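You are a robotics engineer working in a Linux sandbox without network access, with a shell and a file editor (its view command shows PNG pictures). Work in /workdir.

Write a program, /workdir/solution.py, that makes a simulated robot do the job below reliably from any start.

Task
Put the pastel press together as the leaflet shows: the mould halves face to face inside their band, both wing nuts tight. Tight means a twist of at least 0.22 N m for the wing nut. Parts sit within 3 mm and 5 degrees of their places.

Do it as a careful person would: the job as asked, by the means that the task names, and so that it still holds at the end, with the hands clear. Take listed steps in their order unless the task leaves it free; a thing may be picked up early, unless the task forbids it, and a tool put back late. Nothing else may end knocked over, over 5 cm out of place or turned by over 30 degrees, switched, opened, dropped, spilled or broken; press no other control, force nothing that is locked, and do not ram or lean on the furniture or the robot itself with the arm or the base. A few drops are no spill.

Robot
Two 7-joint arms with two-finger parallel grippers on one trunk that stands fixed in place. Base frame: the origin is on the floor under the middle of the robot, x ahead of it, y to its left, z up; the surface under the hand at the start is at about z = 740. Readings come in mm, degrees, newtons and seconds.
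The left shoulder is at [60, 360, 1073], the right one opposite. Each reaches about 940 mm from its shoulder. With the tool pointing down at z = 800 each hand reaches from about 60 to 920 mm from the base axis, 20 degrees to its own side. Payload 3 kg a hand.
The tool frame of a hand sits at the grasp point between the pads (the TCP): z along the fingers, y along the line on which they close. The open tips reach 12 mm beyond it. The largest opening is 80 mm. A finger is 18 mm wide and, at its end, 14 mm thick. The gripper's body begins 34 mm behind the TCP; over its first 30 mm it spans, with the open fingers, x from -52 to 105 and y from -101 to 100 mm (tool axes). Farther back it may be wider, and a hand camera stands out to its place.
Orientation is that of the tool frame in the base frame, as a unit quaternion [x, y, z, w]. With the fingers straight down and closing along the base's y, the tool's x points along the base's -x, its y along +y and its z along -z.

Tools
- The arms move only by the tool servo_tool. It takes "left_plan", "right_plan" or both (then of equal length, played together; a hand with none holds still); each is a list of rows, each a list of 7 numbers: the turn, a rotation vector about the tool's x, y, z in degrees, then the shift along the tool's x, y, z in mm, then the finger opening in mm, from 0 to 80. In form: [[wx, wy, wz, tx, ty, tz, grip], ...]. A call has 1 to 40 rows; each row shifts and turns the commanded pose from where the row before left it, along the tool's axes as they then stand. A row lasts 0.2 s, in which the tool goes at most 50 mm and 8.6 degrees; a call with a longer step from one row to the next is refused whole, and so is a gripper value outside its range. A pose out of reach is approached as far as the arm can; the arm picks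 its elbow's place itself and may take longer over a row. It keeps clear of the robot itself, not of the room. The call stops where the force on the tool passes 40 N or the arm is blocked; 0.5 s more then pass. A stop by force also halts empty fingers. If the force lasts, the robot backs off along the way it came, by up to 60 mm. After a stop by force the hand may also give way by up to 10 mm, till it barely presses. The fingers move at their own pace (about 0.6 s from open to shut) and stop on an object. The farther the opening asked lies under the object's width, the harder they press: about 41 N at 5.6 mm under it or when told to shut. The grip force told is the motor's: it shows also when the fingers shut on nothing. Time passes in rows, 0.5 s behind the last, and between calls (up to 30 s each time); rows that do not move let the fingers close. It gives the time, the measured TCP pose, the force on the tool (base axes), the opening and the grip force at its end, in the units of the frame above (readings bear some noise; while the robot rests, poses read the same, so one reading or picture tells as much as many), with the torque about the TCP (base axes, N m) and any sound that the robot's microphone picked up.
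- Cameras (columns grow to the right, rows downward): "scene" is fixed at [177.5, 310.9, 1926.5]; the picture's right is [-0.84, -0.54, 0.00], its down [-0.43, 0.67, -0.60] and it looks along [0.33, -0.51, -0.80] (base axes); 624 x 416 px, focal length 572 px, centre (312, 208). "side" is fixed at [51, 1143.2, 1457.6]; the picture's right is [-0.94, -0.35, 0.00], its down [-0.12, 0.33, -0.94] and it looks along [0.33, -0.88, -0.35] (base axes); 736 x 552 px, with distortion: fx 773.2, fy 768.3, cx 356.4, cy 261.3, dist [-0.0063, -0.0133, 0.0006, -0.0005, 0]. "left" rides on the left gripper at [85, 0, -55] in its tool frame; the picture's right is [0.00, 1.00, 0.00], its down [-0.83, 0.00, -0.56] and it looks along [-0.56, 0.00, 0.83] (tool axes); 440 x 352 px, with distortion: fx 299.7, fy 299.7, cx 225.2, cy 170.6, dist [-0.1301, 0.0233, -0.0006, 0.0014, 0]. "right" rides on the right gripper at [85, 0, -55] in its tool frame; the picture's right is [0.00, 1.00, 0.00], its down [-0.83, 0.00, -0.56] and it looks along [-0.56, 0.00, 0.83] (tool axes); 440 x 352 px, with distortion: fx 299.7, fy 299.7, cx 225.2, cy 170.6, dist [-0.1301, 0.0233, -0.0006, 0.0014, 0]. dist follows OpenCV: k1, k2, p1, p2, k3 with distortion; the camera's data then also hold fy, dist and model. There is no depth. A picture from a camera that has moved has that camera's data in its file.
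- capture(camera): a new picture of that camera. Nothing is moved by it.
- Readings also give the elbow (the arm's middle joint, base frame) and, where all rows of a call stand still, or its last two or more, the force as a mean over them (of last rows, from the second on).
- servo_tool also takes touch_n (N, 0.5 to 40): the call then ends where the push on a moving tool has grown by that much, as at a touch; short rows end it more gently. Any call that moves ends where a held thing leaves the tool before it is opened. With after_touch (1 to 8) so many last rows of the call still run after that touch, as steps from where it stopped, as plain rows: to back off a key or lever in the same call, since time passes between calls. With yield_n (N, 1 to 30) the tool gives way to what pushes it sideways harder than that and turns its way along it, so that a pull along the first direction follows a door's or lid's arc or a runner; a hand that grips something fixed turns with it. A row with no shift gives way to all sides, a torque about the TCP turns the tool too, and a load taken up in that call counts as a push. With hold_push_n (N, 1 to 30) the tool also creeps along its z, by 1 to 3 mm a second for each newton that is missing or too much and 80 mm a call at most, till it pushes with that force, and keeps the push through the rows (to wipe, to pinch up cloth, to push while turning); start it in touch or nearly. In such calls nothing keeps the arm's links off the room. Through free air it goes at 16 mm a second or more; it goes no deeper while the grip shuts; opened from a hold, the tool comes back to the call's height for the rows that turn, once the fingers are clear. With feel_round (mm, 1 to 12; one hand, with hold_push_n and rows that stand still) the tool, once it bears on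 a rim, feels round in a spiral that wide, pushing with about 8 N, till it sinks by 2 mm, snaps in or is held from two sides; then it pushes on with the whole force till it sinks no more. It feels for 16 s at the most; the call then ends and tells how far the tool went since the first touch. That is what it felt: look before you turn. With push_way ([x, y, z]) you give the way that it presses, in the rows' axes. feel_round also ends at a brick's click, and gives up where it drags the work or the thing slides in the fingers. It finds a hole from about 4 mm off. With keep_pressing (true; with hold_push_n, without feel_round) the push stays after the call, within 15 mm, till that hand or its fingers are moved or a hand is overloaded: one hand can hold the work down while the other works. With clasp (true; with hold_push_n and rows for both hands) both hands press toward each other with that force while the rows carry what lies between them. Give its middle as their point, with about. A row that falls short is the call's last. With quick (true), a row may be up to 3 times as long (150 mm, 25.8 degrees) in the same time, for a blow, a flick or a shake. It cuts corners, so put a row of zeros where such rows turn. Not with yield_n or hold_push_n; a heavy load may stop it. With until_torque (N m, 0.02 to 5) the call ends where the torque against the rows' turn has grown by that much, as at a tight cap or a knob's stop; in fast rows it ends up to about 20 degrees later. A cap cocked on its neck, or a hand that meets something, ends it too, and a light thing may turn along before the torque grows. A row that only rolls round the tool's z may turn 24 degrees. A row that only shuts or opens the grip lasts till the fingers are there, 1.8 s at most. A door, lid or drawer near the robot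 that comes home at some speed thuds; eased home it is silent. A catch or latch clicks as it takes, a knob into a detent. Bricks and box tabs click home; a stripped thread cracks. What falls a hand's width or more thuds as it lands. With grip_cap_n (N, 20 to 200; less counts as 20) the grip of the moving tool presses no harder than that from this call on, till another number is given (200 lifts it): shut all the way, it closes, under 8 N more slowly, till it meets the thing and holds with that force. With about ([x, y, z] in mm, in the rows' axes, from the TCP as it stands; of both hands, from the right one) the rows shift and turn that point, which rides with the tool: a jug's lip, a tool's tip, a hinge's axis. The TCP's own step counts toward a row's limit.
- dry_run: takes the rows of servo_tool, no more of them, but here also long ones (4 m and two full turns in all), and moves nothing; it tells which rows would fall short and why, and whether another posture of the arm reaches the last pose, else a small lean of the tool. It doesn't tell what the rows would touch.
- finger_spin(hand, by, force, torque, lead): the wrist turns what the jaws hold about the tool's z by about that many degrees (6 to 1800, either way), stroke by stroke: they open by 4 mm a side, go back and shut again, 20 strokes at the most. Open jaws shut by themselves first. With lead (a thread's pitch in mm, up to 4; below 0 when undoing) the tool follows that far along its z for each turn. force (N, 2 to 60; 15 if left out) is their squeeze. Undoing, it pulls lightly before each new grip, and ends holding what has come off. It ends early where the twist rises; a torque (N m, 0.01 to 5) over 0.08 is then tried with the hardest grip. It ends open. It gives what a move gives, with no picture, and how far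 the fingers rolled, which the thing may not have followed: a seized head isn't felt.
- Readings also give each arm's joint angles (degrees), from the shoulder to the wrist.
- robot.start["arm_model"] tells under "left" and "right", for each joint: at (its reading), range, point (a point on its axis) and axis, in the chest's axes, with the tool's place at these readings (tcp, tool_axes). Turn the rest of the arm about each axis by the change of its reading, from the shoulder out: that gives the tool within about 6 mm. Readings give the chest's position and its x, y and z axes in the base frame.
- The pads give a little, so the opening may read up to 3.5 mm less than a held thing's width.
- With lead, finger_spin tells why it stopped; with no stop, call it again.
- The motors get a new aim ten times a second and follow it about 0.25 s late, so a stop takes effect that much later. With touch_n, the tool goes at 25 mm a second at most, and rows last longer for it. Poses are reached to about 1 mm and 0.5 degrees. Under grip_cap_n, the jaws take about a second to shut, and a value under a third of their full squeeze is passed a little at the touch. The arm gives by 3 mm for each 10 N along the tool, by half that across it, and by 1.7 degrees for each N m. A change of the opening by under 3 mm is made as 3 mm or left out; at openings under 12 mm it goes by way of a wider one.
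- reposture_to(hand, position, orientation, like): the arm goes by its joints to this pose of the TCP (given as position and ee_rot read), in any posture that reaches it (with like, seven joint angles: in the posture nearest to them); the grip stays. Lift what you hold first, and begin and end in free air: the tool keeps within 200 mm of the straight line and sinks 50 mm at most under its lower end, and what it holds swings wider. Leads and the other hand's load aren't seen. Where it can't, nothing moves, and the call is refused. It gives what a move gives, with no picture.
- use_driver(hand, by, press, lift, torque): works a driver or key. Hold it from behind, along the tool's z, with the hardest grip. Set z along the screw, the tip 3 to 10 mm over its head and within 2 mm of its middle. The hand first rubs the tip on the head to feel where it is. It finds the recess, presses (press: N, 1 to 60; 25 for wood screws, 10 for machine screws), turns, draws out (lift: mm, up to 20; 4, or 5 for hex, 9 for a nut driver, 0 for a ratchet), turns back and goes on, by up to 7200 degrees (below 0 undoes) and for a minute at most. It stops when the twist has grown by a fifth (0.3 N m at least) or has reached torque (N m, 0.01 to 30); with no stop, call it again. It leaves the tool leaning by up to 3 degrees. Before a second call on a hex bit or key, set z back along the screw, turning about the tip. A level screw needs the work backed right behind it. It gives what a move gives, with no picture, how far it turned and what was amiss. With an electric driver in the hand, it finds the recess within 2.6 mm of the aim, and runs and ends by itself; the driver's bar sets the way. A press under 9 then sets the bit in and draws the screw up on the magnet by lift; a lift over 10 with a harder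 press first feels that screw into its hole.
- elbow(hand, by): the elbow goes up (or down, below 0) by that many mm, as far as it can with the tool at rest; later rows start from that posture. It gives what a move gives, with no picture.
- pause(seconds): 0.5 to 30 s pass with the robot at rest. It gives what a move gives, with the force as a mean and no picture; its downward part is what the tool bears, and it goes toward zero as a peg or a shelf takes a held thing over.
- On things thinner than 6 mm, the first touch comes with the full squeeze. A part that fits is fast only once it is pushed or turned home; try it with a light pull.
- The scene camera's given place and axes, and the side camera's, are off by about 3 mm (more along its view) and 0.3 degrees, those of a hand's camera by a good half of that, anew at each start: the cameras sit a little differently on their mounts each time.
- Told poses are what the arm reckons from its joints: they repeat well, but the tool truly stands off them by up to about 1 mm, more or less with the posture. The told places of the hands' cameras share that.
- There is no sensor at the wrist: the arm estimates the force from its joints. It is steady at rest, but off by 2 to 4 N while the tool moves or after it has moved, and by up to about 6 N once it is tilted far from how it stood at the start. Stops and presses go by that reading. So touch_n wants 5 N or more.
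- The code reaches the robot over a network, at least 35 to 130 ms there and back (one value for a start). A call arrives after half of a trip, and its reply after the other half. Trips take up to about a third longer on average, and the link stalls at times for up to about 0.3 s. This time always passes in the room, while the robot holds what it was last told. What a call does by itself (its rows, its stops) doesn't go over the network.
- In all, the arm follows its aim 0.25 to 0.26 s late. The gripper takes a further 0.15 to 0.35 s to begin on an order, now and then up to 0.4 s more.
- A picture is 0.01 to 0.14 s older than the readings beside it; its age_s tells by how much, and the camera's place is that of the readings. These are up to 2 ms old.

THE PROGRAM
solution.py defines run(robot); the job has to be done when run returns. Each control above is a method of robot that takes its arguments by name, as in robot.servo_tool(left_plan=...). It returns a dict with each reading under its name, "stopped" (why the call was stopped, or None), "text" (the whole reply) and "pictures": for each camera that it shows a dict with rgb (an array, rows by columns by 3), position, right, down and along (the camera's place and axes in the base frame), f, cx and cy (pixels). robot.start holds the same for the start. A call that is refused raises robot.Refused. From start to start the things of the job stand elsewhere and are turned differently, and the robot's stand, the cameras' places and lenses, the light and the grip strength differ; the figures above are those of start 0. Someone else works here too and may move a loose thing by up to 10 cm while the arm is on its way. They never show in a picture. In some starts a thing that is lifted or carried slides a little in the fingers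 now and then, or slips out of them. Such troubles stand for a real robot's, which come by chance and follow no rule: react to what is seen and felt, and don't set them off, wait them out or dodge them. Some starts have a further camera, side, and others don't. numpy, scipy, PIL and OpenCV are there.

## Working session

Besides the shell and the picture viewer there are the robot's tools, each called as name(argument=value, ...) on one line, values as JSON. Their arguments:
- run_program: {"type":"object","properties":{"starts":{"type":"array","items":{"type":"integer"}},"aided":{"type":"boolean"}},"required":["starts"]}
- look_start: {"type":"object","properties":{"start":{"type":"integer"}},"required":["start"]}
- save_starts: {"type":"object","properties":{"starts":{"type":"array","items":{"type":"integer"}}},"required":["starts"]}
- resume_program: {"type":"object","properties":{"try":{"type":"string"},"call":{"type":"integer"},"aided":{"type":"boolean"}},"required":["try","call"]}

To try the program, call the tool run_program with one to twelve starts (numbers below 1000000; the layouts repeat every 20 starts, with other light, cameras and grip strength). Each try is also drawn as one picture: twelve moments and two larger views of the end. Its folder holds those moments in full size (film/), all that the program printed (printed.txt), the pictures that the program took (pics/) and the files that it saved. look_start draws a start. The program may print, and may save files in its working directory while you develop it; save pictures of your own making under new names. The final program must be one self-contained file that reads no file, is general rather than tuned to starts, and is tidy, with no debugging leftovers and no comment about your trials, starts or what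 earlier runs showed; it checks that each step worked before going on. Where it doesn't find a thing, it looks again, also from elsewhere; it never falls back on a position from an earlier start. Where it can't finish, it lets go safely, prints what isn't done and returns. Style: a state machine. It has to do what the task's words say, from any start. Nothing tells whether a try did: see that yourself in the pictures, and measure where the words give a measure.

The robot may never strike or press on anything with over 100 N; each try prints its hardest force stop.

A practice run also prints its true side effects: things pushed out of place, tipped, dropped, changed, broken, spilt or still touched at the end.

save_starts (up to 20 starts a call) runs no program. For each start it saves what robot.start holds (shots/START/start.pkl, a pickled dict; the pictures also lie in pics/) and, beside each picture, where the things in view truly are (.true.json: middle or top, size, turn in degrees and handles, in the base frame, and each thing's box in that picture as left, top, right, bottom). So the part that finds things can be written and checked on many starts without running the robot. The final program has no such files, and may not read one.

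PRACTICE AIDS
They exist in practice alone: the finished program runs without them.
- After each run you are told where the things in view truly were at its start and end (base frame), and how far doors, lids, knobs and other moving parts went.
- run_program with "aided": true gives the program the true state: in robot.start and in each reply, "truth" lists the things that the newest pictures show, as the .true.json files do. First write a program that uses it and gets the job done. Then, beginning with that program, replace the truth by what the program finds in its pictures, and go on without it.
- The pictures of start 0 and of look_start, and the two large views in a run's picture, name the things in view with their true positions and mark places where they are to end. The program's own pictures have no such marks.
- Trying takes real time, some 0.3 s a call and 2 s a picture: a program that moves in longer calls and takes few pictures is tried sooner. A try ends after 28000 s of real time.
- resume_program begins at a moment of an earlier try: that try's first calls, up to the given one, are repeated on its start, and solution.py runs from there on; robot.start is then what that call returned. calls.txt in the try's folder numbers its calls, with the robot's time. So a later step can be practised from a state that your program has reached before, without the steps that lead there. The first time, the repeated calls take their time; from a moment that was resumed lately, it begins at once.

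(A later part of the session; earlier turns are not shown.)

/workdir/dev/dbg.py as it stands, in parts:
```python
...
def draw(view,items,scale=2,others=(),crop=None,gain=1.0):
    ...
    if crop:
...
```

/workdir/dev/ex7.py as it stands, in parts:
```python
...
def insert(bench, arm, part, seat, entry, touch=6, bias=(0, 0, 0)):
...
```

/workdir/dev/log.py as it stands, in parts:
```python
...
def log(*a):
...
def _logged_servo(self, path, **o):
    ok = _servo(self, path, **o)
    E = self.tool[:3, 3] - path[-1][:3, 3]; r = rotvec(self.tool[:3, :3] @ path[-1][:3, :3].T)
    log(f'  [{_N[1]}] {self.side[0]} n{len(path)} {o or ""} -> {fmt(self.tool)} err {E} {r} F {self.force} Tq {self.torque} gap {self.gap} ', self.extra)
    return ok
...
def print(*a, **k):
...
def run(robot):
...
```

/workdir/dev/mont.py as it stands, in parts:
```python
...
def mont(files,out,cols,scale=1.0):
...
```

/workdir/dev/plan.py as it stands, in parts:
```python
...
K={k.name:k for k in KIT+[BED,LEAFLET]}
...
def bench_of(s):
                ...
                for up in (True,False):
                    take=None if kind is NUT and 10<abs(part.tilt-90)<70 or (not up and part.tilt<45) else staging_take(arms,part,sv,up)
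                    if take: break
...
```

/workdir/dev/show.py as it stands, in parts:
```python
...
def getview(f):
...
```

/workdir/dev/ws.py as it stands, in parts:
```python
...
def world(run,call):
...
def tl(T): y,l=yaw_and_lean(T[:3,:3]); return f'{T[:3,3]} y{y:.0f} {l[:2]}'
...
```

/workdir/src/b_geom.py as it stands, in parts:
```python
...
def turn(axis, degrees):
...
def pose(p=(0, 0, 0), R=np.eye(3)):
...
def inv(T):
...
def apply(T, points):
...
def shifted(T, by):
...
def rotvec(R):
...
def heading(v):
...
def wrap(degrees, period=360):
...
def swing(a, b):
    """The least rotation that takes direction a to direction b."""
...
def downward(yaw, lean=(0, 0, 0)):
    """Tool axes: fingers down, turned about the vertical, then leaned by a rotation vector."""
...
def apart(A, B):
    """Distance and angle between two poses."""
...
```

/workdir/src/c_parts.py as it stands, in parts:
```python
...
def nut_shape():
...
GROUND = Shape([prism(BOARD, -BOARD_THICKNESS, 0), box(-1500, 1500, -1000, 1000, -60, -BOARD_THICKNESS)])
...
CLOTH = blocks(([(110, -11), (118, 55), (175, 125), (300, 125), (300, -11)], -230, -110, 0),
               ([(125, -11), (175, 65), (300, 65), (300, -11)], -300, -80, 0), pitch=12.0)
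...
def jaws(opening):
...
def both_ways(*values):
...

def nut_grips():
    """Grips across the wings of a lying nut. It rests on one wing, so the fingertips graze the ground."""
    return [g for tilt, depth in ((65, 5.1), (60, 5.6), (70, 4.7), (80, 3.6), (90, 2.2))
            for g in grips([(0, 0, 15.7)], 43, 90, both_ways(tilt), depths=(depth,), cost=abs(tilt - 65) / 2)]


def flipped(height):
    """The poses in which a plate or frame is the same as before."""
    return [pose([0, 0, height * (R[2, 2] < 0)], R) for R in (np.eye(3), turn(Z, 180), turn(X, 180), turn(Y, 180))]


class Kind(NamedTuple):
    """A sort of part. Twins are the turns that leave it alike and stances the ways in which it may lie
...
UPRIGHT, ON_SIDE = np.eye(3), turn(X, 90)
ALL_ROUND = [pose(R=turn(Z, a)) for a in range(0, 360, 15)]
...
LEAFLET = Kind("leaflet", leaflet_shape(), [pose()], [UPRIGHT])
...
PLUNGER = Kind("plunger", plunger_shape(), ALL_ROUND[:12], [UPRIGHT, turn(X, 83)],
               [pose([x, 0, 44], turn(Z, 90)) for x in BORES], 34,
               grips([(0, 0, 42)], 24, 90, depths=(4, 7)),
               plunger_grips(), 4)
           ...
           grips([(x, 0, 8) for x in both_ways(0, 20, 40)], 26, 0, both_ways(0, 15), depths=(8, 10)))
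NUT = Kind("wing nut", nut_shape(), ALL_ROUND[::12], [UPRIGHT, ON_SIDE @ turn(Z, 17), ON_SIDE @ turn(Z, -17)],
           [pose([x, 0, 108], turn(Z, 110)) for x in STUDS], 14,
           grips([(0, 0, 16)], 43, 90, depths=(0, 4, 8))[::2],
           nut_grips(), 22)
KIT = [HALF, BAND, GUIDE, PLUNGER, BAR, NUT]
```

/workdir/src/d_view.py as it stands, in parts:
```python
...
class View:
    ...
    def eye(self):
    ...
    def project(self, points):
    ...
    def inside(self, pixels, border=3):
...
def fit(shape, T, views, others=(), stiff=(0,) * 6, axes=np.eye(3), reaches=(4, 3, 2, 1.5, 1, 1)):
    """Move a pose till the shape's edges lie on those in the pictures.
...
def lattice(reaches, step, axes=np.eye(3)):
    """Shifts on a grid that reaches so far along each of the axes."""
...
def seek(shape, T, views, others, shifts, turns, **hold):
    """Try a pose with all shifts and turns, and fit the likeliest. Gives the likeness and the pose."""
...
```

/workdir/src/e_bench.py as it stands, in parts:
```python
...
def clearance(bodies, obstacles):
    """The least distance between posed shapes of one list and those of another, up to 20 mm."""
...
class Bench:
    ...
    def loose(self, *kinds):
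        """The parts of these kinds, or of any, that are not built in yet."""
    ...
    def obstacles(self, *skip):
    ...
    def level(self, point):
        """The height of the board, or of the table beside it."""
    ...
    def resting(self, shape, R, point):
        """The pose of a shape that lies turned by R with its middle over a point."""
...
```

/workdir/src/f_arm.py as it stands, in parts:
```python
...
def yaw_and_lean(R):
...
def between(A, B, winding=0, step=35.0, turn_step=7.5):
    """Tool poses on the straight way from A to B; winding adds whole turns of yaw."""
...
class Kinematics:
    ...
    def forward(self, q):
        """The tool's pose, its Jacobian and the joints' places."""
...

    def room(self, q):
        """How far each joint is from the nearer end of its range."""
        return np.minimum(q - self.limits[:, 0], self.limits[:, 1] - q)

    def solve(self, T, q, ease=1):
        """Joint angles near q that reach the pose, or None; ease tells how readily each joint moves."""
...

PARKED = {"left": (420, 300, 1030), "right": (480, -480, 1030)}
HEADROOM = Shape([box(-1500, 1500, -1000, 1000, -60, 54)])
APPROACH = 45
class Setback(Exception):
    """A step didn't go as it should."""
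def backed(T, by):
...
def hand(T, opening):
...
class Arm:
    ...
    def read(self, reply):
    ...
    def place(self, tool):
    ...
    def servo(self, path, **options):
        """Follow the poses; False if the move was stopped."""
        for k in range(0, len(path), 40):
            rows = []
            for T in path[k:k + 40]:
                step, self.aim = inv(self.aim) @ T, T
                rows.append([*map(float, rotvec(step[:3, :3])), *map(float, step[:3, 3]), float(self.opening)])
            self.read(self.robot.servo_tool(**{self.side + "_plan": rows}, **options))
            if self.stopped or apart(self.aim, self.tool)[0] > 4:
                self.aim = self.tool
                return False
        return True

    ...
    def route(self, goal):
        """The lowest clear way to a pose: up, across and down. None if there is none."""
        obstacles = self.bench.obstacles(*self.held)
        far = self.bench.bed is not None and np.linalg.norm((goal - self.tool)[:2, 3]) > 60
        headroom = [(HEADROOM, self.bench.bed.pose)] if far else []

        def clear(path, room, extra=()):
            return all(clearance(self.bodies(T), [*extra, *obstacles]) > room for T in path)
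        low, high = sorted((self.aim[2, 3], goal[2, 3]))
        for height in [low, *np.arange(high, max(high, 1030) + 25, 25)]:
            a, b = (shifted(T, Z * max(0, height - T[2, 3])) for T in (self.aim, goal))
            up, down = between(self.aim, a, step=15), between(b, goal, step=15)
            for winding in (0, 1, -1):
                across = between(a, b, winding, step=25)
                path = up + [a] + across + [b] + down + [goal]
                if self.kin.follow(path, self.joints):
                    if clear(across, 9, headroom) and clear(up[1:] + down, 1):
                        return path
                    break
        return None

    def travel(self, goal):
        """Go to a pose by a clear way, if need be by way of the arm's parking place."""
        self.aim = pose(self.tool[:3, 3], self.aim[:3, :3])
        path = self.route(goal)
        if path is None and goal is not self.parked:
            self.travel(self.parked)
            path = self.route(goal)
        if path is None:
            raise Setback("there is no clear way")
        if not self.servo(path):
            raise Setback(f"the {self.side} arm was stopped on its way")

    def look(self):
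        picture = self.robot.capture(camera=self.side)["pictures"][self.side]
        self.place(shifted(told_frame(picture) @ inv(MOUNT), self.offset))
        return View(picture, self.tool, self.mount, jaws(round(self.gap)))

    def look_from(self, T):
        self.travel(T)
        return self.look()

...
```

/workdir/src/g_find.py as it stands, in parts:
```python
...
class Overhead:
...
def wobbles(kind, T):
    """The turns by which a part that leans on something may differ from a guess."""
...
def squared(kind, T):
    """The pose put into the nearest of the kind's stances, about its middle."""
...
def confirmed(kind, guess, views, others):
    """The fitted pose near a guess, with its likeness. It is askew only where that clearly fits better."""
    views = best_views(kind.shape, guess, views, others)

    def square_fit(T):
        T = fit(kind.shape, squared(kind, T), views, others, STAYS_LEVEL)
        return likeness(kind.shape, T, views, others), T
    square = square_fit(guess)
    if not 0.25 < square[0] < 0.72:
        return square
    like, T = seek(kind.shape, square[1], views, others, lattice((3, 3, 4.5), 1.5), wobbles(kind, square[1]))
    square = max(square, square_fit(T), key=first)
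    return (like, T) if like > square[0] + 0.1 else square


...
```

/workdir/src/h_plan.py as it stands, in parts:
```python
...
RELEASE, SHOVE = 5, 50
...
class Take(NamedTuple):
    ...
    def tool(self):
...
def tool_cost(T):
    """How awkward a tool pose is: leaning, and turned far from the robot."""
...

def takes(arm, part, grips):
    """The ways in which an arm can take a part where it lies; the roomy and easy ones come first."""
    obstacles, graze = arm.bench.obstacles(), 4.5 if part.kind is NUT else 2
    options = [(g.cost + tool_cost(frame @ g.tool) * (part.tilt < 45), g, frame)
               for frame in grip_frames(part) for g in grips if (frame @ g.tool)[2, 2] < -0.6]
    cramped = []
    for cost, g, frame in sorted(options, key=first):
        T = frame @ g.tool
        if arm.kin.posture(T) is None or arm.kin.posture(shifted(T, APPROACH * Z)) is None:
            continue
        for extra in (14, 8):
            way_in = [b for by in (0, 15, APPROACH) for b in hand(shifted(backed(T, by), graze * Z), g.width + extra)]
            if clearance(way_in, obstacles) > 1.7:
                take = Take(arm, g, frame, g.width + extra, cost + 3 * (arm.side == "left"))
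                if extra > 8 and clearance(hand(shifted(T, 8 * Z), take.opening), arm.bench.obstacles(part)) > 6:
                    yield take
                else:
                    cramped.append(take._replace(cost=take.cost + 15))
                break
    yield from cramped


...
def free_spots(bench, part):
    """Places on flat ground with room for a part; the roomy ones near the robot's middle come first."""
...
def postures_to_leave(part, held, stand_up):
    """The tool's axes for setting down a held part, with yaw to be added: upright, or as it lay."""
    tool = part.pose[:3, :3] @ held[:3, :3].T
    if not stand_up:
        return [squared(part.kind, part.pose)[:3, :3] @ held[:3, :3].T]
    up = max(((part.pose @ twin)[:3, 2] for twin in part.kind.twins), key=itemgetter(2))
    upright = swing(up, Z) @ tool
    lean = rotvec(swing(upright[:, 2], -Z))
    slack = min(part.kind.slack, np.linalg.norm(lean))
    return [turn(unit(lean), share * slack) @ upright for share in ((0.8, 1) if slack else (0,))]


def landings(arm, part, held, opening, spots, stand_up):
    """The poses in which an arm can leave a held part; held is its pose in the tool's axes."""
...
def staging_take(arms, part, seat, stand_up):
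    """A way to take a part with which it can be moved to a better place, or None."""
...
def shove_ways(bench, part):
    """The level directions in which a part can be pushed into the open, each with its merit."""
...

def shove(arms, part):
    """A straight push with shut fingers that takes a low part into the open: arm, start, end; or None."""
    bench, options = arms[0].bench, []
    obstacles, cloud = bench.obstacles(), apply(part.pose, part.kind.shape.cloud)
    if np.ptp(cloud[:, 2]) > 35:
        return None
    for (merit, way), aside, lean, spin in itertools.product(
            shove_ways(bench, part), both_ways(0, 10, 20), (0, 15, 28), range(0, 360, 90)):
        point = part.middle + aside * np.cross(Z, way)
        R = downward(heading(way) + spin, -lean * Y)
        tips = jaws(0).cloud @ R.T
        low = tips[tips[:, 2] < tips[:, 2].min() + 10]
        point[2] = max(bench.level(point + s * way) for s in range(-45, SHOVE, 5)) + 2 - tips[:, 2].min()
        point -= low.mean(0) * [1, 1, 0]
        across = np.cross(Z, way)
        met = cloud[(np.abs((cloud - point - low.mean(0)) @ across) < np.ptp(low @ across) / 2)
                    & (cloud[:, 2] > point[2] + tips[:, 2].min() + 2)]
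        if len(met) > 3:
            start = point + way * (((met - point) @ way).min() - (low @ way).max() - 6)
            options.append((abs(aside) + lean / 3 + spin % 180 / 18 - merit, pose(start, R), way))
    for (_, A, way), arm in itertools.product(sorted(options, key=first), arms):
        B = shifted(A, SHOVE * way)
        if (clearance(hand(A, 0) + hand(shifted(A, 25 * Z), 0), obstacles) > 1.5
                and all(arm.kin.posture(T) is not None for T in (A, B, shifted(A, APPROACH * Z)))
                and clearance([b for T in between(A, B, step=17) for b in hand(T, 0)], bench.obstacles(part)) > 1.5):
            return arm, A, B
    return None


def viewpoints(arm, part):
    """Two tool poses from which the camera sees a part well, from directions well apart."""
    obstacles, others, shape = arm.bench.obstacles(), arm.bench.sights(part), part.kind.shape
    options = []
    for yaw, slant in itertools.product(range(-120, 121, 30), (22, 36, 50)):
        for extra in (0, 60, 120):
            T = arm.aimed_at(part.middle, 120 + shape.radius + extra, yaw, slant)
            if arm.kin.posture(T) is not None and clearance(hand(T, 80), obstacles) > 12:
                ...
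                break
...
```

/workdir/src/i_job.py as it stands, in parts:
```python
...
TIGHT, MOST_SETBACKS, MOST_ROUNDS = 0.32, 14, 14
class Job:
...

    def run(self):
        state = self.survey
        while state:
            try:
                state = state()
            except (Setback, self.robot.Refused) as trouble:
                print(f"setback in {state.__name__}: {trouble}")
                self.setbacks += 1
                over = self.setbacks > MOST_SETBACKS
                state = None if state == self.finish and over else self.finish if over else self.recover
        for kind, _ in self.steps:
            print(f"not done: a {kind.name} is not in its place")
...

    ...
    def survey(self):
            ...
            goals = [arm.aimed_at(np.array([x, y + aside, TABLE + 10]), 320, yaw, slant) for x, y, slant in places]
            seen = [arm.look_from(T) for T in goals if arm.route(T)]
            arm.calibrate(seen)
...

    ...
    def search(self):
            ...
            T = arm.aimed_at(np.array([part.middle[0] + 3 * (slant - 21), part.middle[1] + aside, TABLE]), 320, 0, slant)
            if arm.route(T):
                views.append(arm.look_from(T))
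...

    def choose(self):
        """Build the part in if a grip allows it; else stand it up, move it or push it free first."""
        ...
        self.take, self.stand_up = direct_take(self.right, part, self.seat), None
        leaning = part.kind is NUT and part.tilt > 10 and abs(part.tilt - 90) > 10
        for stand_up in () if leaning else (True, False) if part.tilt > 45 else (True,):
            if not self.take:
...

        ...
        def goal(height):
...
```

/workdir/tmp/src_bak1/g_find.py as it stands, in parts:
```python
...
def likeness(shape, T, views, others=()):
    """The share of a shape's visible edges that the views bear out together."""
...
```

View /workdir/tmp/m.png

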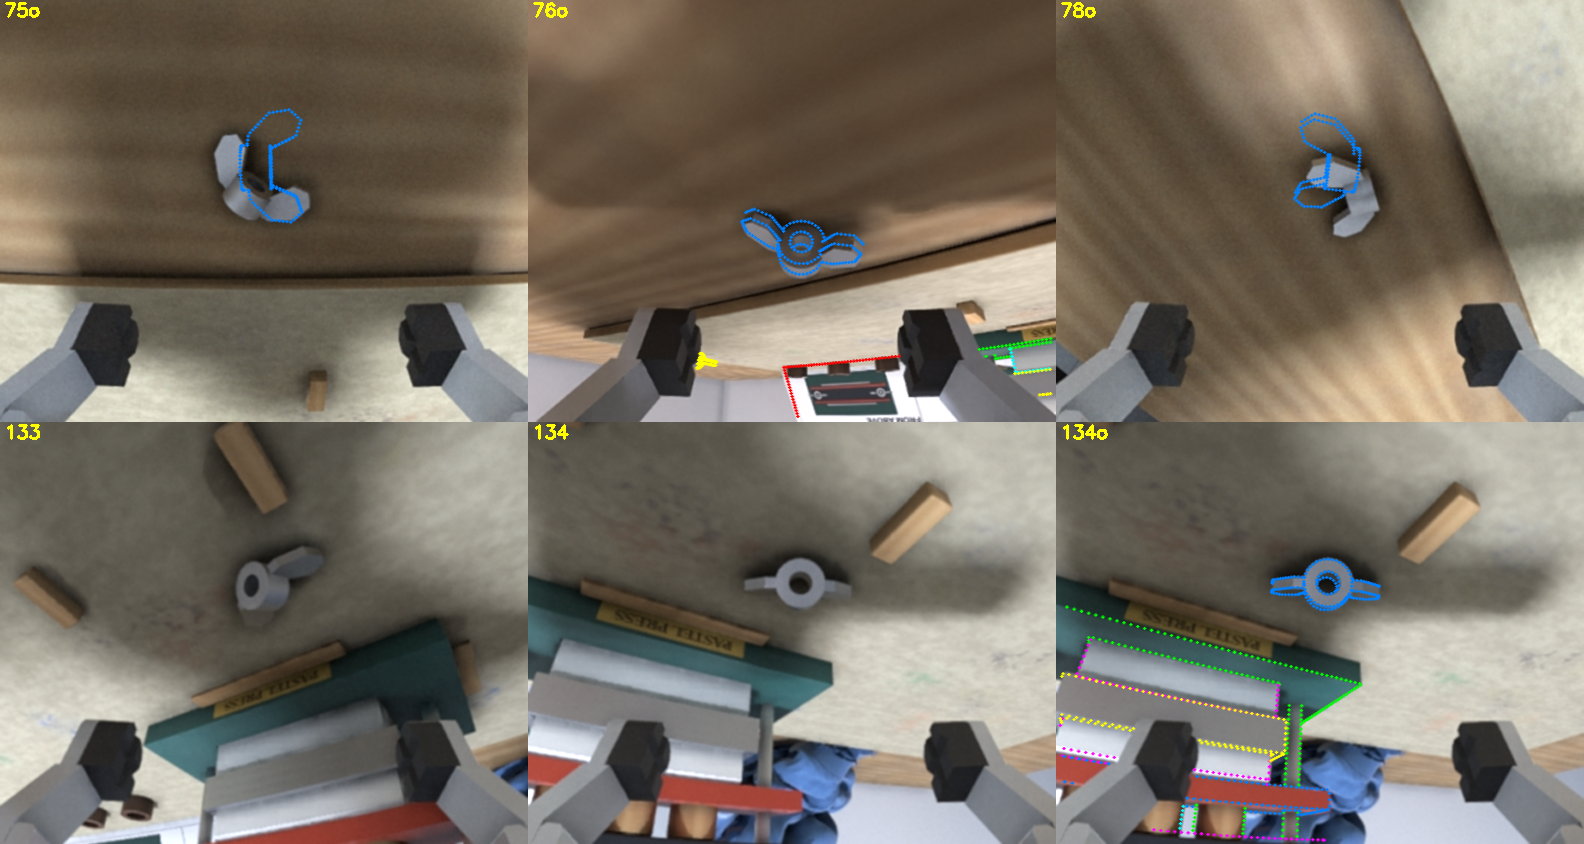

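```bash
cd /workdir; python3 - <<'E'
p='src/f_arm.py'; s=open(p).read()
a=s.index("    def room(self, q):"); b=s.index("PARKED =")
s=s[:a]+'''    def wrist(self, T):
        """Where the wrist is for a tool pose, from the shoulder."""
        return T[:3, 3] - 207 * T[:3, 2] - self.shoulder

    def posture(self, T):
        """The elbow-up joint angles for a pose; None if it is out of easy reach."""
        if np.linalg.norm(self.wrist(T)) > 805 or T[1, 3] * np.sign(self.shoulder[1]) < -280:
            return None
        q = np.array([heading(self.wrist(T)) * np.sign(self.axes[0, 2]), 25, 0, 100, 0, 55, 0.0])
        now, J, _ = self.forward(q)
        q[6] = (yaw_and_lean(T[:3, :3])[0] - yaw_and_lean(now[:3, :3])[0]) * np.sign(J[5, 6])
        for _ in range(16):
            now, J, points = self.forward(q)
            miss = np.concatenate([T[:3, 3] - now[:3, 3], 5 * rotvec(T[:3, :3] @ now[:3, :3].T)])
            if np.linalg.norm(miss) < 1:
                middle = self.limits[6].mean()
                q[6] = middle + wrap(q[6] - middle)
                free = np.all((q > self.limits[:, 0] + 8) & (q < self.limits[:, 1] - 8))
                bent = np.linalg.norm(points[4] - self.shoulder) < 712 and q[3] > 30
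                return q if free and bent and q[5] > -12 and abs(q[4]) < 110 and abs(q[2]) < 70 else None
            step = J.T @ np.linalg.solve(J @ J.T + 0.02 * np.eye(6), miss)
            q = q + step * min(1, 25 / np.abs(step).max())
        return None

    def raised(self, T, height):
        """A pose lifted to at least a height, and drawn in as far as the arm's reach asks."""
        rise = max(0, height - T[2, 3])
        reach = max(780, np.linalg.norm(self.wrist(T)) - rise / 5)
        x, y, z = self.wrist(T) + rise * Z
        shrink = min(0, np.sqrt((reach ** 2 - z * z) / (x * x + y * y)) - 1)
        return shifted(T, [shrink * x, shrink * y, rise])

    def winding(self, A, q, B):
        """The whole turns of yaw to add on the way from A, in posture q, to B, for the wrist's range."""
        spin = wrap(yaw_and_lean(B[:3, :3])[0] - yaw_and_lean(A[:3, :3])[0])
        swept = wrap(heading(self.wrist(B)) - heading(self.wrist(A)))
        end = self.posture(B)
        last = self.limits[6].mean() if end is None else end[6] + end[4] * np.cos(np.radians(end[5]))
        roll = last - q[6] - q[4] * np.cos(np.radians(q[5]))
        return round((roll * np.sign(self.forward(q)[1][5, 6]) + swept - spin) / 360)


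'''+s[b:]
s=s.replace('"right": (480, -480, 1030)}','"right": (420, -620, 1030)}')
a=s.index("        low, high = sorted("); b=s.index("    def look(self):")
s=s[:a]+'''        low, high = sorted((self.aim[2, 3], goal[2, 3]))
        winding = self.kin.winding(self.tool, self.joints, goal)
        for height in [low, *np.arange(high, max(high, 1080) + 25, 25)]:
            a, b = self.kin.raised(self.aim, height), self.kin.raised(goal, height)
            up, down = between(self.aim, a, step=15), between(b, goal, step=15)
            across = between(a, b, winding, step=25)
            if clear(across, 9, headroom) and clear(up[1:] + down, 1):
                return up + [a] + across + [b] + down + [goal]
        return None

    def travel(self, goal):
        """Go to a pose by a clear way, if need be by way of the arm's parking place."""
        self.aim = pose(self.tool[:3, 3], self.aim[:3, :3])
        path = self.route(goal)
        if path is None and goal is not self.parked:
            self.travel(self.parked)
            path = self.route(goal)
        if path is None:
            raise Setback("there is no clear way")
        if not self.servo(path):
            raise Setback(f"the {self.side} arm didn't get there: {self.stopped or 'out of reach'}")

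'''+s[b:]
s=s.replace('''            if self.stopped or apart(self.aim, self.tool)[0] > 4:
                self.aim = self.tool
                return False
        return True''','''            if self.stopped:
                break
        if self.stopped or max(apart(self.aim, self.tool)) > 4:
            self.aim = self.tool
            return False
        return True''')
s=s.replace('''    def look_from(self, T):''','''    def can_go(self, T):
        return self.kin.posture(T) is not None and self.route(T) is not None

    def look_from(self, T):''')
open(p,'w').write(s)

p='src/i_job.py'; s=open(p).read()
s=s.replace("for T in goals if arm.route(T)]","for T in goals if arm.can_go(T)]").replace("            if arm.route(T):","            if arm.can_go(T):")
s=s.replace('''        leaning = part.kind is NUT and part.tilt > 10 and abs(part.tilt - 90) > 10
''','''        leaning = part.kind is NUT and apart(part.pose, squared(NUT, part.pose))[1] > 12
''')
a=s.index("    def run(self):"); b=s.index("        for kind, _ in self.steps:")
s=s[:a]+'''    def run(self):
        state = self.survey
        while state:
            try:
                state = state()
            except (Setback, self.robot.Refused) as trouble:
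                print(f"setback in {state.__name__}: {trouble}")
                self.setbacks += 1
                state = (None if state == self.finish else
                         self.finish if self.setbacks > MOST_SETBACKS else self.recover)
'''+s[b:]
open(p,'w').write(s)

p='src/c_parts.py'; s=open(p).read()
a=s.index("def nut_grips():"); b=s.index("def flipped(")
s=s[:a]+'''def nut_grips():
    """Grips across the wing tips of a lying nut."""
    return [g for tilt in (65, 60, 70, 80, 90, 100, 110, 120)
            for g in grips([(0, 0, 15.7)], 43, 90, both_ways(tilt), depths=(0,), cost=abs(tilt - 65) / 2)]


'''+s[b:]
s=s.replace('''NUT = Kind("wing nut", nut_shape(), ALL_ROUND[::12], [UPRIGHT, ON_SIDE @ turn(Z, 17), ON_SIDE @ turn(Z, -17)],''','''NUT = Kind("wing nut", nut_shape(), ALL_ROUND[::12],
           [UPRIGHT, ON_SIDE @ turn(Z, 17), ON_SIDE @ turn(Z, -17), turn(X, 120)],''')
open(p,'w').write(s)

p='src/h_plan.py'; s=open(p).read()
s=s.replace('''def takes(arm, part, grips):''','''def grazing(bench, frame, grips):
    """Grips on a lying nut, drawn back till the fingertips graze the ground, as its low wing needs."""
    for g in grips:
        T = frame @ g.tool
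        if T[2, 2] < -0.85:
            back = (apply(T, jaws(0).cloud)[:, 2].min() - bench.level(T[:3, 3]) + 0.8) / T[2, 2]
            if 0 < back < 7.2:
                yield g._replace(tool=backed(g.tool, back))


def takes(arm, part, grips):''')
s=s.replace('''    obstacles, graze = arm.bench.obstacles(), 4.5 if part.kind is NUT else 2
    options = [(g.cost + tool_cost(frame @ g.tool) * (part.tilt < 45), g, frame)
               for frame in grip_frames(part) for g in grips if (frame @ g.tool)[2, 2] < -0.6]
''','''    obstacles, graze, frames = arm.bench.obstacles(), 2, grip_frames(part)
    if part.kind is NUT and part.tilt > 45:
        grips, graze = list(grazing(arm.bench, frames[0], grips)), 4.5
    options = [(g.cost + tool_cost(frame @ g.tool) * (part.tilt < 45), g, frame)
               for frame in frames for g in grips if (frame @ g.tool)[2, 2] < -0.6]
''')
s=s.replace('''    if not stand_up:
        return [squared(''','''    if not stand_up and part.kind is NUT:
        return [swing(part.pose[:3, 2], part.pose[:3, 2] * [1, 1, 0]) @ tool]
    if not stand_up:
        return [squared(''')
open(p,'w').write(s)

p='src/g_find.py'; s=open(p).read()
s=s.replace('''    square = square_fit(guess)
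    if not 0.25 < square[0] < 0.72:
        return square
    like, T = seek(kind.shape, square[1], views, others, lattice((3, 3, 4.5), 1.5), wobbles(kind, square[1]))
''','''    square = best = square_fit(guess)
    if apart(guess, squared(kind, guess))[1] > 3:
        T = fit(kind.shape, guess, views, others)
        best = max(square, (likeness(kind.shape, T, views, others), T), key=first)
    if best[0] < 0.25 or square[0] > 0.72:
        return square
    like, T = seek(kind.shape, best[1], views, others, lattice((3, 3, 4.5), 1.5), wobbles(kind, best[1]))
''')
open(p,'w').write(s)
p='dev/log.py'; s=open(p).read()
s=s.replace("gap {self.gap} ', self.extra)","gap {self.gap} q {self.joints.round().astype(int)}', self.extra)")
open(p,'w').write(s)
E
cat > tmp/x.py <<'E'
import sys; sys.path.insert(0,'/workdir/dev')
from ws import *
import random
job=world('021',241); job.choose(); t=job.take; print(tl(t.tool),t.opening,job.stand_up)
# winding check: q6 + q4*cos(q5) must track yaw - heading
for a in job.arms:
  bad=n=0; S=[]
  for k in range(300):
    T=pose([random.uniform(450,850),a.kin.shoulder[1]+random.uniform(-400,400),random.uniform(770,1000)],downward(random.uniform(-180,180),[*np.random.uniform(-35,35,2),0]))
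    q=a.kin.posture(T)
    if q is not None: S.append((T,q,wrap((q[6]+q[4]*np.cos(np.radians(q[5])))*np.sign(a.kin.forward(q)[1][5,6])+heading(a.kin.wrist(T))-yaw_and_lean(T[:3,:3])[0])))
  print(a.side,len(S),np.percentile([s[2] for s in S],[0,5,50,95,100]),a.kin.posture(a.parked))
print(sorted(glob.glob('runs/022_start20/state*choose*'))[-3:])
job=world('022_start20',398); print(job.part.tilt); r=job.choose(); t=job.take; print(r.__name__,tl(t.tool),job.stand_up)
E
python3 tmp/x.py;  (python3 dev/plan.py 0 1 2 3 4 5 6 7 8 9 > tmp/o1 2>&1 & python3 dev/plan.py 10 11 12 13 14 15 16 17 18 19 > tmp/o2 2>&1; wait); cat tmp/o1 tmp/o2 | sed 's/ [0-9-]*,[0-9-]*\]/]/g; s/band guid plun plun//; s/>y[-0-9]*t[0-9]*//g'
```

```text
[ 577.8 -445.9  765.1] y92 [-25.   -0.8] 57 False
right 222 [-14.4  -5.2   0.1   6.4  13.9] [-35.9 -15.   -0.  141.5   0.   53.4 -35.8]
left 215 [-13.3  -4.4   0.3   5.4  11.1] [  9.5 -29.8   0.  154.5   0.   55.2   9.5]
['runs/022_start20/state_0240_choose.pkl', 'runs/022_start20/state_0262_choose.pkl', 'runs/022_start20/state_0289_choose.pkl']
120.47740227225545
pick [ 634.7 -263.1  762.8] y26 [-0.2  0.4] False
0: moul moul  plun bar wing[rS y91t25][rU y-179t25] wing[rS y109t10][rU y79t25] 9 s
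1: moul moul[lU y49t0]  plun bar wing[rU y-42t20] wing[rU y102t25] 9 s
2: moul moul  plun bar wing[rU y36t25] wing[rU y41t25] 6 s
3: moul moul[rU y39t25]  plun[rU y-4t8] bar wing[shover 180 y180t0][rS y91t25][rU y-179t25] wing[shover -105 y-105t0][rU y-104t25] 12 s
4: moul moul[lU y-75t0]  plun bar wing[rU y-159t25] wing[rU y-18t20] 8 s
5: moul moul[rU y59t12]  plun[shover -165 y15t15][rU y85t19] bar wing[rU y-164t30] wing[rU y41t25] 8 s
6: moul[lU y-54t0] moul[lU y56t0]  plun bar wing[lU y-114t25] wing[rU y-175t25] 7 s
7: moul moul[lU y-90t0]  plun bar wing[rS y113t25][rU y173t25] wing[rS y68t25][rU y-142t25] 8 s
8: moul[lU y-60t0] moul[lU y79t0]  plun bar wing[shover 180 y180t0][shover 180 y180t0][shover 180 y180t0][STUCK] wing[lU y32t24] 20 s
9: moul moul[lU y-80t0]  plun[rS y159t12][rU y99t27] bar wing[rU y-166t24] wing[rS y16t11][rU y76t25] 12 s
10: moul moul  plun bar wing[shover 180 y180t0][lS y-139t25][rU y-139t25] wing[rU y74t27] 10 s
11: moul moul[lU y68t0]  plun(V2.2)[STUCK] bar wing[lU y-64t25] wing[rU y66t26] 17 s
12: moul moul[lU y-23t0]  plun bar wing wing[rS y98t25][rU y-172t25] 8 s
13: moul[lU y-63t0] moul[lU y0t0]  plun bar wing[shover 180 y180t0][rS y-41t10][rU y-11t20] wing[rU y129t22] 9 s
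14: moul moul  plun[rU y0t19] bar wing[rU y166t25] wing[shover -150 y30t0][shover 180 y-0t0][rU y-26t20] 8 s
15: moul[lU y-43t0] moul[lU y-20t0]  plun bar wing[shover 180 y180t0][lU y-11t25] wing[rU y-71t22] 8 s
16: moul moul  plun bar wing[shover 180 y180t0][rU y73t25] wing[rU y2t25] 7 s
17: moul moul  plun bar wing[rU y70t25] wing[rU y159t20] 6 s
18: moul moul[lU y-80t39]  plun bar wing[shover 180 y180t0][rU y150t25] wing[rU y-62t28] 7 s
19: moul moul[lU y-90t0]  plun bar wing[rU y60t25] wing[shover 165 y165t0][rU y-71t25] 7 s
```

View /workdir/shots/11/pics/000_scene.png

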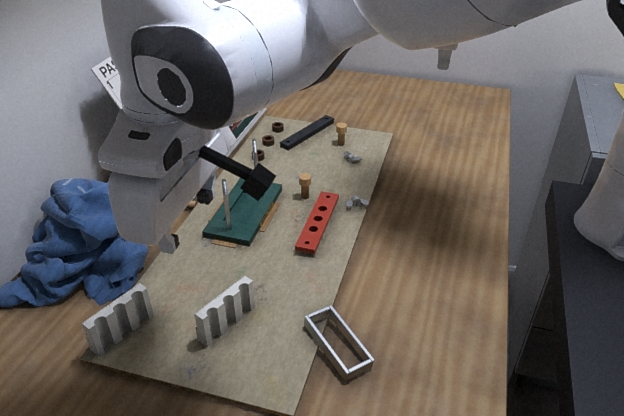

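```bash
cd /workdir; cat > tmp/x.py <<'E'
import sys; sys.path.insert(0,'/workdir/dev')
from plan import *
B,arms=bench_of(8); part=B.loose(NUT)[0]; print([(p.middle.round(),round(heading(p.pose[:3,2])),round(p.tilt)) for p in B.loose(NUT)])
for p in B.loose():
    if p is not part: B.parts.remove(p)
for pos in [(450,-330),(500,-450),(590,-400)]:
    r=''
    for h in range(-180,180,30):
        part.pose=B.resting(NUT.shape,turn(Z,h+90)@NUT.stances[1],np.array([*pos,0.]))
        n=len(list(takes(arms[0],part,NUT.spare_grips)))
        r+=f" {h}:{n}"+('U' if staging_take(arms[:1],part,NUT.seats[0],True) else 'S' if staging_take(arms[:1],part,NUT.seats[0],False) else 'X')
    print(pos,r,flush=True)
E
python3 tmp/x.py
```

```text
[(array([ 521., -260.,  761.]), -148, 89), (array([ 498., -425.,  750.]), -156, 133)]
(450, -330)  -180:7S -150:7S -120:12U -90:13U -60:13U -30:11U 0:9U 30:9U 60:11S 90:12S 120:12S 150:9S
(500, -450)  -180:9S -150:0X -120:0X -90:0X -60:0X -30:0X 0:0X 30:0X 60:0X 90:0X 120:0X 150:0X
(590, -400)  -180:12U -150:8U -120:12U -90:14U -60:15U -30:14U 0:14U 30:7S 60:11S 90:13S 120:15U 150:12U
```

```bash
cd /workdir; cat > tmp/x.py <<'E'
import sys; sys.path.insert(0,'/workdir/dev')
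from plan import *
B,arms=bench_of(8); part=B.loose(NUT)[0]
for p in B.loose():
    if p is not part: B.parts.remove(p)
for pos in [(450,-425),(590,-400)]:
    r=''
    for h in range(-180,180,45):
        part.pose=B.resting(NUT.shape,turn(Z,h+90)@NUT.stances[3],np.array([*pos,0.]))
        ts=list(takes(arms[0],part,NUT.spare_grips)); spots=free_spots(B,part)
        r+=f" {h}:{len(ts)},{sum(next(landings(arms[0],part,inv(t.tool)@part.pose,t.opening,spots,False),None) is not None for t in ts)}"+('S' if staging_take(arms[:1],part,NUT.seats[0],False) else 'X')
    print(pos,r,flush=True)
for t in ts: print(tl(t.tool),t.grip.tool[:3,3])
E
python3 tmp/x.py
```

```text
(450, -425)  -180:2,2S -135:3,3S -90:4,4S -45:4,4S 0:4,4S 45:2,2S 90:3,3S 135:4,4S
(590, -400)  -180:4,4S -135:2,2S -90:4,4S -45:4,4S 0:4,4S 45:2,2S 90:4,4S 135:4,4S
y-45t10 [ 0.    6.74 13.25]
y135t10 [ 0.    6.74 13.25]
y-45t0 [ 0.    4.92 12.86]
y135t0 [ 0.    4.92 12.86]
```

```bash
cd /workdir; sed -i 's/kind is NUT and 10<abs(part.tilt-90)<70/kind is NUT and apart(part.pose,squared(NUT,part.pose))[1]>12/' dev/plan.py; cat > tmp/x.py <<'E'
import sys; sys.path.insert(0,'/workdir/dev')
from plan import *
np.set_printoptions(precision=2,suppress=True)
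B,arms=bench_of(11)
for p in B.parts: print(p.kind.name,p.middle.round(),(inv(B.bed.pose)@p.pose)[:3,3].round(),(inv(B.bed.pose)@p.pose)[:3,2])
import show
vs=sorted(glob.glob('runs/019_start211/v*.pkl')); part=max(B.loose(PLUNGER),key=lambda p:p.tilt); ims=[]
for f in vs:
    v=show.getview(f)
    if v.inside(v.project(part.middle),20): ims.append(draw(v,[part.body,(LEAFLET.shape,[p for p in B.parts if p.kind is LEAFLET][0].pose),(CLOTH,B.bed.pose)],1.5,gain=1.3))
mont(ims[:4],'tmp/m.png',2)
E
python3 tmp/x.py
```

```text
bed [ 732. -201.  819.] [0. 0. 0.] [-0.  0.  1.]
leaflet [ 917. -417.  872.] [216. 118. -11.] [-0.  0.  1.]
mould half [797. 119. 780.] [-324.   56.   -1.] [0. 0. 1.]
mould half [655.  60. 780.] [-266.  -87.   -1.] [0. 0. 1.]
band [485.  52. 757.] [-254. -245.   -3.] [ 0.01 -0.13  0.99]
guide [ 587. -201.  764.] [  -1. -145.    8.] [ 0. -0.  1.]
plunger [ 636. -280.  778.] [ 79. -96.   1.] [ 0. -0.  1.]
plunger [ 617. -496.  778.] [ 295. -116.    2.] [ 0. -0.  1.]
plunger [ 860. -194.  751.] [  0. 104.  -4.] [-0.29  0.95  0.12]
bar [ 702. -519.  758.] [318. -32.   0.] [ 0. -0.  1.]
wing nut [ 532. -279.  761.] [  88. -195.   10.] [-0.9  -0.44  0.  ]
wing nut [ 580. -438.  761.] [ 226. -149.   10.] [ 0.91 -0.41 -0.02]
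```

View /workdir/tmp/m.png

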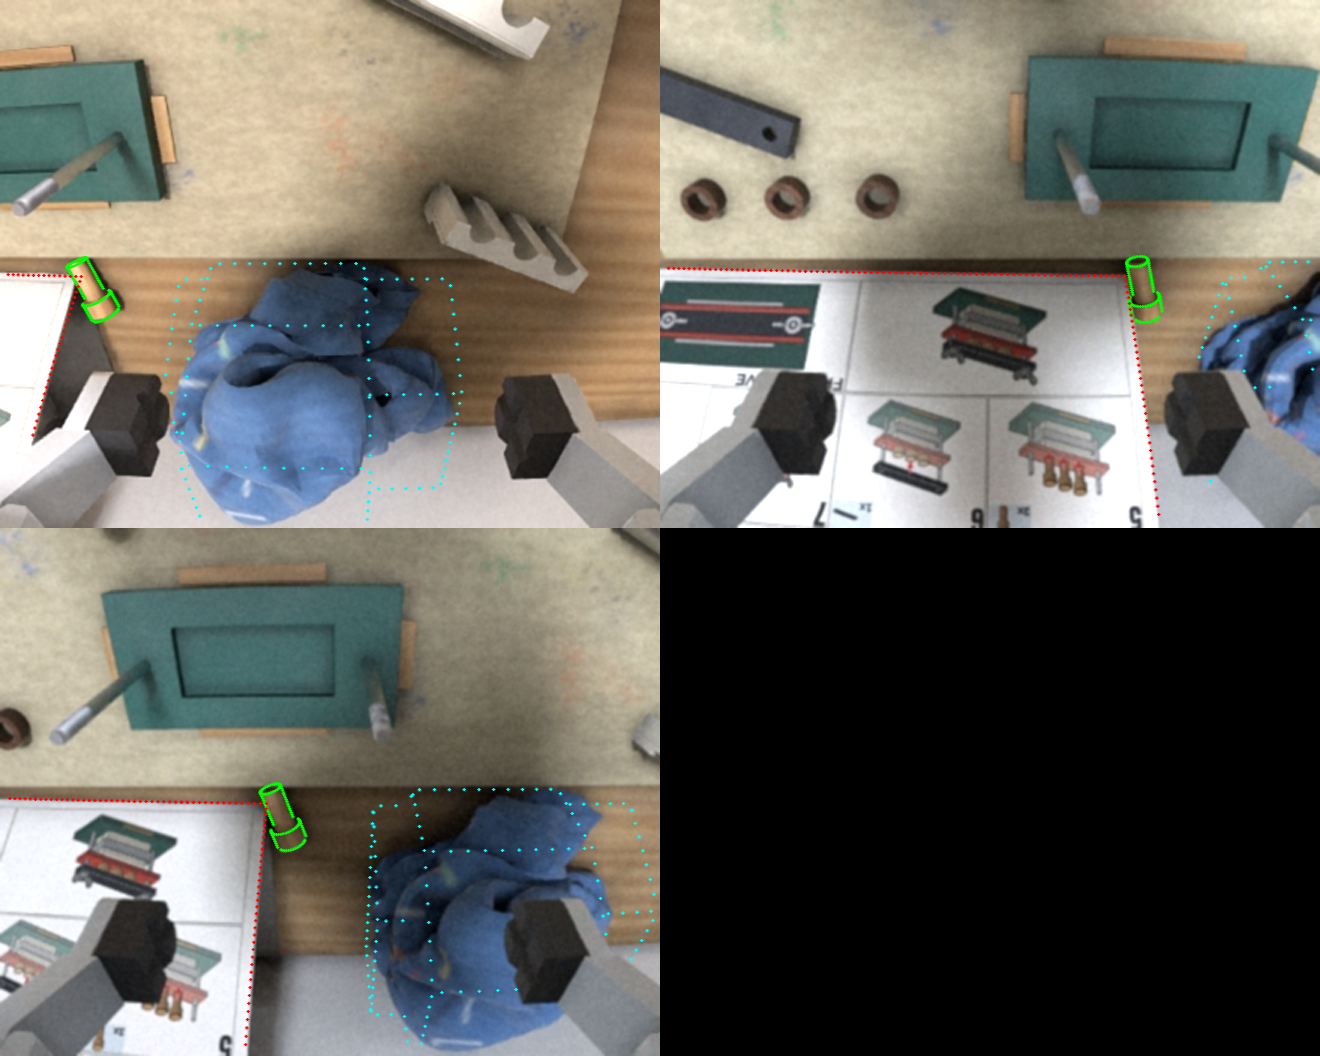

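```bash
cd /workdir; python3 - <<'E'
p='src/h_plan.py'; s=open(p).read()
a=s.index("def shove(arms, part):"); b=s.index("def viewpoints(")
s=s[:a]+'''def shove_start(bench, part, way, aside, R):
    """Where shut fingers, turned by R, stand before they push a part; None if they would miss it."""
    cloud, tips, across = apply(part.pose, part.kind.shape.cloud), jaws(0).cloud @ R.T, np.cross(Z, way)
    bottom = tips[:, 2].min()
    low = tips[tips[:, 2] < bottom + 5]
    line = part.middle + aside * across
    floor = max(bench.level(line + s * way + side * across) for s in (-45, 0, SHOVE) for side in (-12, 12)) + 2
    met = cloud[(np.abs((cloud - line) @ across) < np.ptp(low @ across) / 2) & (cloud[:, 2] > floor + 1)]
    if len(met) < 3:
        return None
    behind = ((met - line) @ way).min() - (low @ way).max() - 7
    return pose(line * [1, 1, 0] + behind * way - (low.mean(0) @ across) * across + (floor - bottom) * Z, R)


def shove(arms, part):
    """A straight push with shut fingers that takes a low part into the open: arm, start, end; or None."""
    bench = arms[0].bench
    if np.ptp(apply(part.pose, part.kind.shape.cloud)[:, 2]) > 35:
        return None
    leans = [0 * X] + [a * axis for a in both_ways(15, 30) for axis in (X, Y)]
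    options = [(abs(aside) + np.linalg.norm(lean) / 3 + spin % 180 / 18 - merit, way, aside,
                turn(Z, heading(way)) @ downward(spin, lean))
               for merit, way in sorted(shove_ways(bench, part), key=first)[-8:]
               for aside, lean, spin in itertools.product(both_ways(0, 8, 16), leans, range(0, 360, 90))]
    for _, way, aside, R in sorted(options, key=first):
        A = shove_start(bench, part, way, aside, R)
        if A is None or clearance(hand(A, 0) + hand(shifted(A, 25 * Z), 0), bench.obstacles()) < 1.5:
            continue
        B = shifted(A, SHOVE * way)
        if clearance([b for T in between(A, B, step=17) for b in hand(T, 0)], bench.obstacles(part)) > 1.5:
            for arm in arms:
                if all(arm.kin.posture(T) is not None for T in (A, B, shifted(A, APPROACH * Z))):
                    return arm, A, B
    return None


'''+s[b:]
open(p,'w').write(s)
E
(python3 dev/plan.py 3 5 8 9 10 13 > tmp/o1 2>&1 & python3 dev/plan.py 11 14 15 16 18 19 > tmp/o2 2>&1; wait); cat tmp/o1 tmp/o2 | sed 's/ [0-9-]*,[0-9-]*\]/]/g; s/band guid plun plun//; s/>y[-0-9]*t[0-9]*//g'
```

```text
3: moul moul[rU y39t25]  plun[rU y-4t8] bar wing[shover 180 y180t0][rS y91t25][rU y-179t25] wing[shover -135 y45t0][rU y-104t25] 9 s
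5: moul moul[rU y59t12]  plun[shover -165 y15t15][rU y85t19] bar wing[rU y-164t30] wing[rU y41t25] 8 s
8: moul[lU y-60t0] moul[lU y79t0]  plun bar wing[shover 180 y180t0][rS y24t10][shover -165 y15t0][rS y-6t10] wing[shover 180 y180t0][lU y32t25] 9 s
9: moul moul[lU y-80t0]  plun[rS y159t12][rU y99t27] bar wing[shover 0 y0t0][rS y14t25][rU y-136t25] wing[shover 75 y75t0][rS y16t10][rU y76t25] 17 s
10: moul moul  plun bar wing[shover 180 y180t0][lS y-139t25][rU y-139t25] wing[shover 180 y180t0][rU y74t25] 8 s
13: moul[lU y-63t0] moul[lU y0t0]  plun bar wing[shover 180 y180t0][rS y-41t10][rU y-11t20] wing[shover 135 y135t0][rU y129t25] 9 s
11: moul moul[lU y68t0]  plun(V2.2)[STUCK] bar wing[shover -60 y-60t0][rU y-64t20] wing[shover 120 y120t0][rU y66t25] 22 s
14: moul moul  plun[rU y0t19] bar wing[rU y166t25] wing[shover -150 y30t0][shover 180 y-0t0][rU y-26t20] 9 s
15: moul[lU y-43t0] moul[lU y-20t0]  plun bar wing[shover 180 y180t0][lU y-11t25] wing[shover 180 y-0t0][rU y-70t20] 8 s
16: moul moul  plun bar wing[shover 180 y180t0][rU y73t25] wing[rU y2t25] 7 s
18: moul moul[lU y-80t39]  plun bar wing[shover 180 y180t0][rU y150t25] wing[shover 180 y-0t0][rU y-62t20] 8 s
19: moul moul[lU y-90t0]  plun bar wing[rU y60t25] wing[shover 165 y165t0][rU y-71t25] 8 s
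```

```bash
cd /workdir; sed -i 's/kind is NUT and apart(part.pose,squared(NUT,part.pose))\[1\]>12/kind is NUT and min(abs(part.tilt-t) for t in (0,90,120))>10/' dev/plan.py; sed -i 's/leaning = part.kind is NUT and apart(part.pose, squared(NUT, part.pose))\[1\] > 12/leaning = part.kind is NUT and min(abs(part.tilt - tilt) for tilt in (0, 90, 120)) > 10/' src/i_job.py; cat > tmp/x.py <<'E'
import sys; sys.path.insert(0,'/workdir/dev')
from plan import *
from collections import Counter
np.set_printoptions(precision=1,suppress=True)
B,arms=bench_of(11); part=max(B.loose(PLUNGER),key=lambda p:p.tilt)
for kind in KIT[:4]:
    for seat,p in zip(kind.seats,[q for q in B.loose(kind) if q is not part]): p.seat=seat; p.pose=B.bed.pose@seat
W=sorted(shove_ways(B,part),key=first); print([(round(m),round(heading(w))) for m,w in W])
names={id(GROUND):'ground',id(CLOTH):'cloth',**{id(k.shape):k.name for k in K.values()}}
C=Counter(); best=[]
for m,way in W:
  for aside,lx,ly,spin in itertools.product(both_ways(0,8,16,22),both_ways(0,15,30,45),both_ways(0,20,40),range(0,360,90)):
    R=turn(Z,heading(way))@downward(spin,[lx,ly,0]); A=shove_start(B,part,way,aside,R)
    if A is None: C['miss']+=1; continue
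    if abs(heading(way)-90)>31: continue
    reach=[a.side[0] for a in arms if a.kin.posture(A) is not None]
    if not reach: C['reach']+=1; continue
    c=[(clearance(hand(A,0),[o]),names.get(id(o[0]),'fit')) for o in B.obstacles()]
    best.append((min(c),round(heading(way)),aside,lx,ly,spin,reach,(inv(B.bed.pose)@A)[:3,3]))
print(C)
for b in sorted(best,key=lambda b:-b[0][0])[:12]: print(b)
E
python3 tmp/x.py
```

```text
[(24, 120), (25, 105), (38, 90), (45, 15), (54, 75), (54, 60), (56, 45), (56, 30)]
Counter({'reach': 3389, 'miss': 832})
((np.float64(4.75752325740125), 'ground'), 105, 22, -15, 20, 90, ['r'], array([ 20. , 112.2,  19.8]))
((np.float64(1.6525686921504121), 'plunger'), 105, 16, -15, 20, 90, ['r'], array([ 14.7, 117. ,  19.8]))
((np.float64(1.4066228780876138), 'guide'), 105, 22, -30, 0, 90, ['r'], array([ 23.9, 113.7,  16.9]))
((np.float64(0.9811786114487653), 'plunger'), 90, 16, -30, 0, 90, ['r'], array([ 20.1, 112.2,  16.9]))
((np.float64(0.5225132184033967), 'plunger'), 75, 8, -30, 0, 90, ['r'], array([ 18.5, 113.2,  16.9]))
((np.float64(-0.09993276778656934), 'mould half'), 90, 22, -30, 0, 90, ['r'], array([ 25.7, 106.2,  16.9]))
((np.float64(-1.2240585773392727), 'guide'), 75, 8, -30, -20, 90, ['r'], array([  7.3, 115.8,  20.6]))
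((np.float64(-1.804887482273493), 'plunger'), 105, 16, -30, 20, 90, ['r'], array([ 14.2, 117. ,  20.6]))
((np.float64(-2.3382536083074776), 'leaflet'), 105, 16, -30, 0, 90, ['r'], array([ 18.5, 118.5,  16.9]))
((np.float64(-2.509878706736151), 'leaflet'), 75, 22, -15, -20, 90, ['r'], array([13. , 99.6, 19.8]))
((np.float64(-2.9387039547125937), 'mould half'), 75, 22, -30, 20, 90, ['r'], array([20.1, 97.8, 20.6]))
((np.float64(-3.1410960798217062), 'leaflet'), 105, 8, -30, 20, 90, ['r'], array([ 11.9, 124.6,  20.6]))
```

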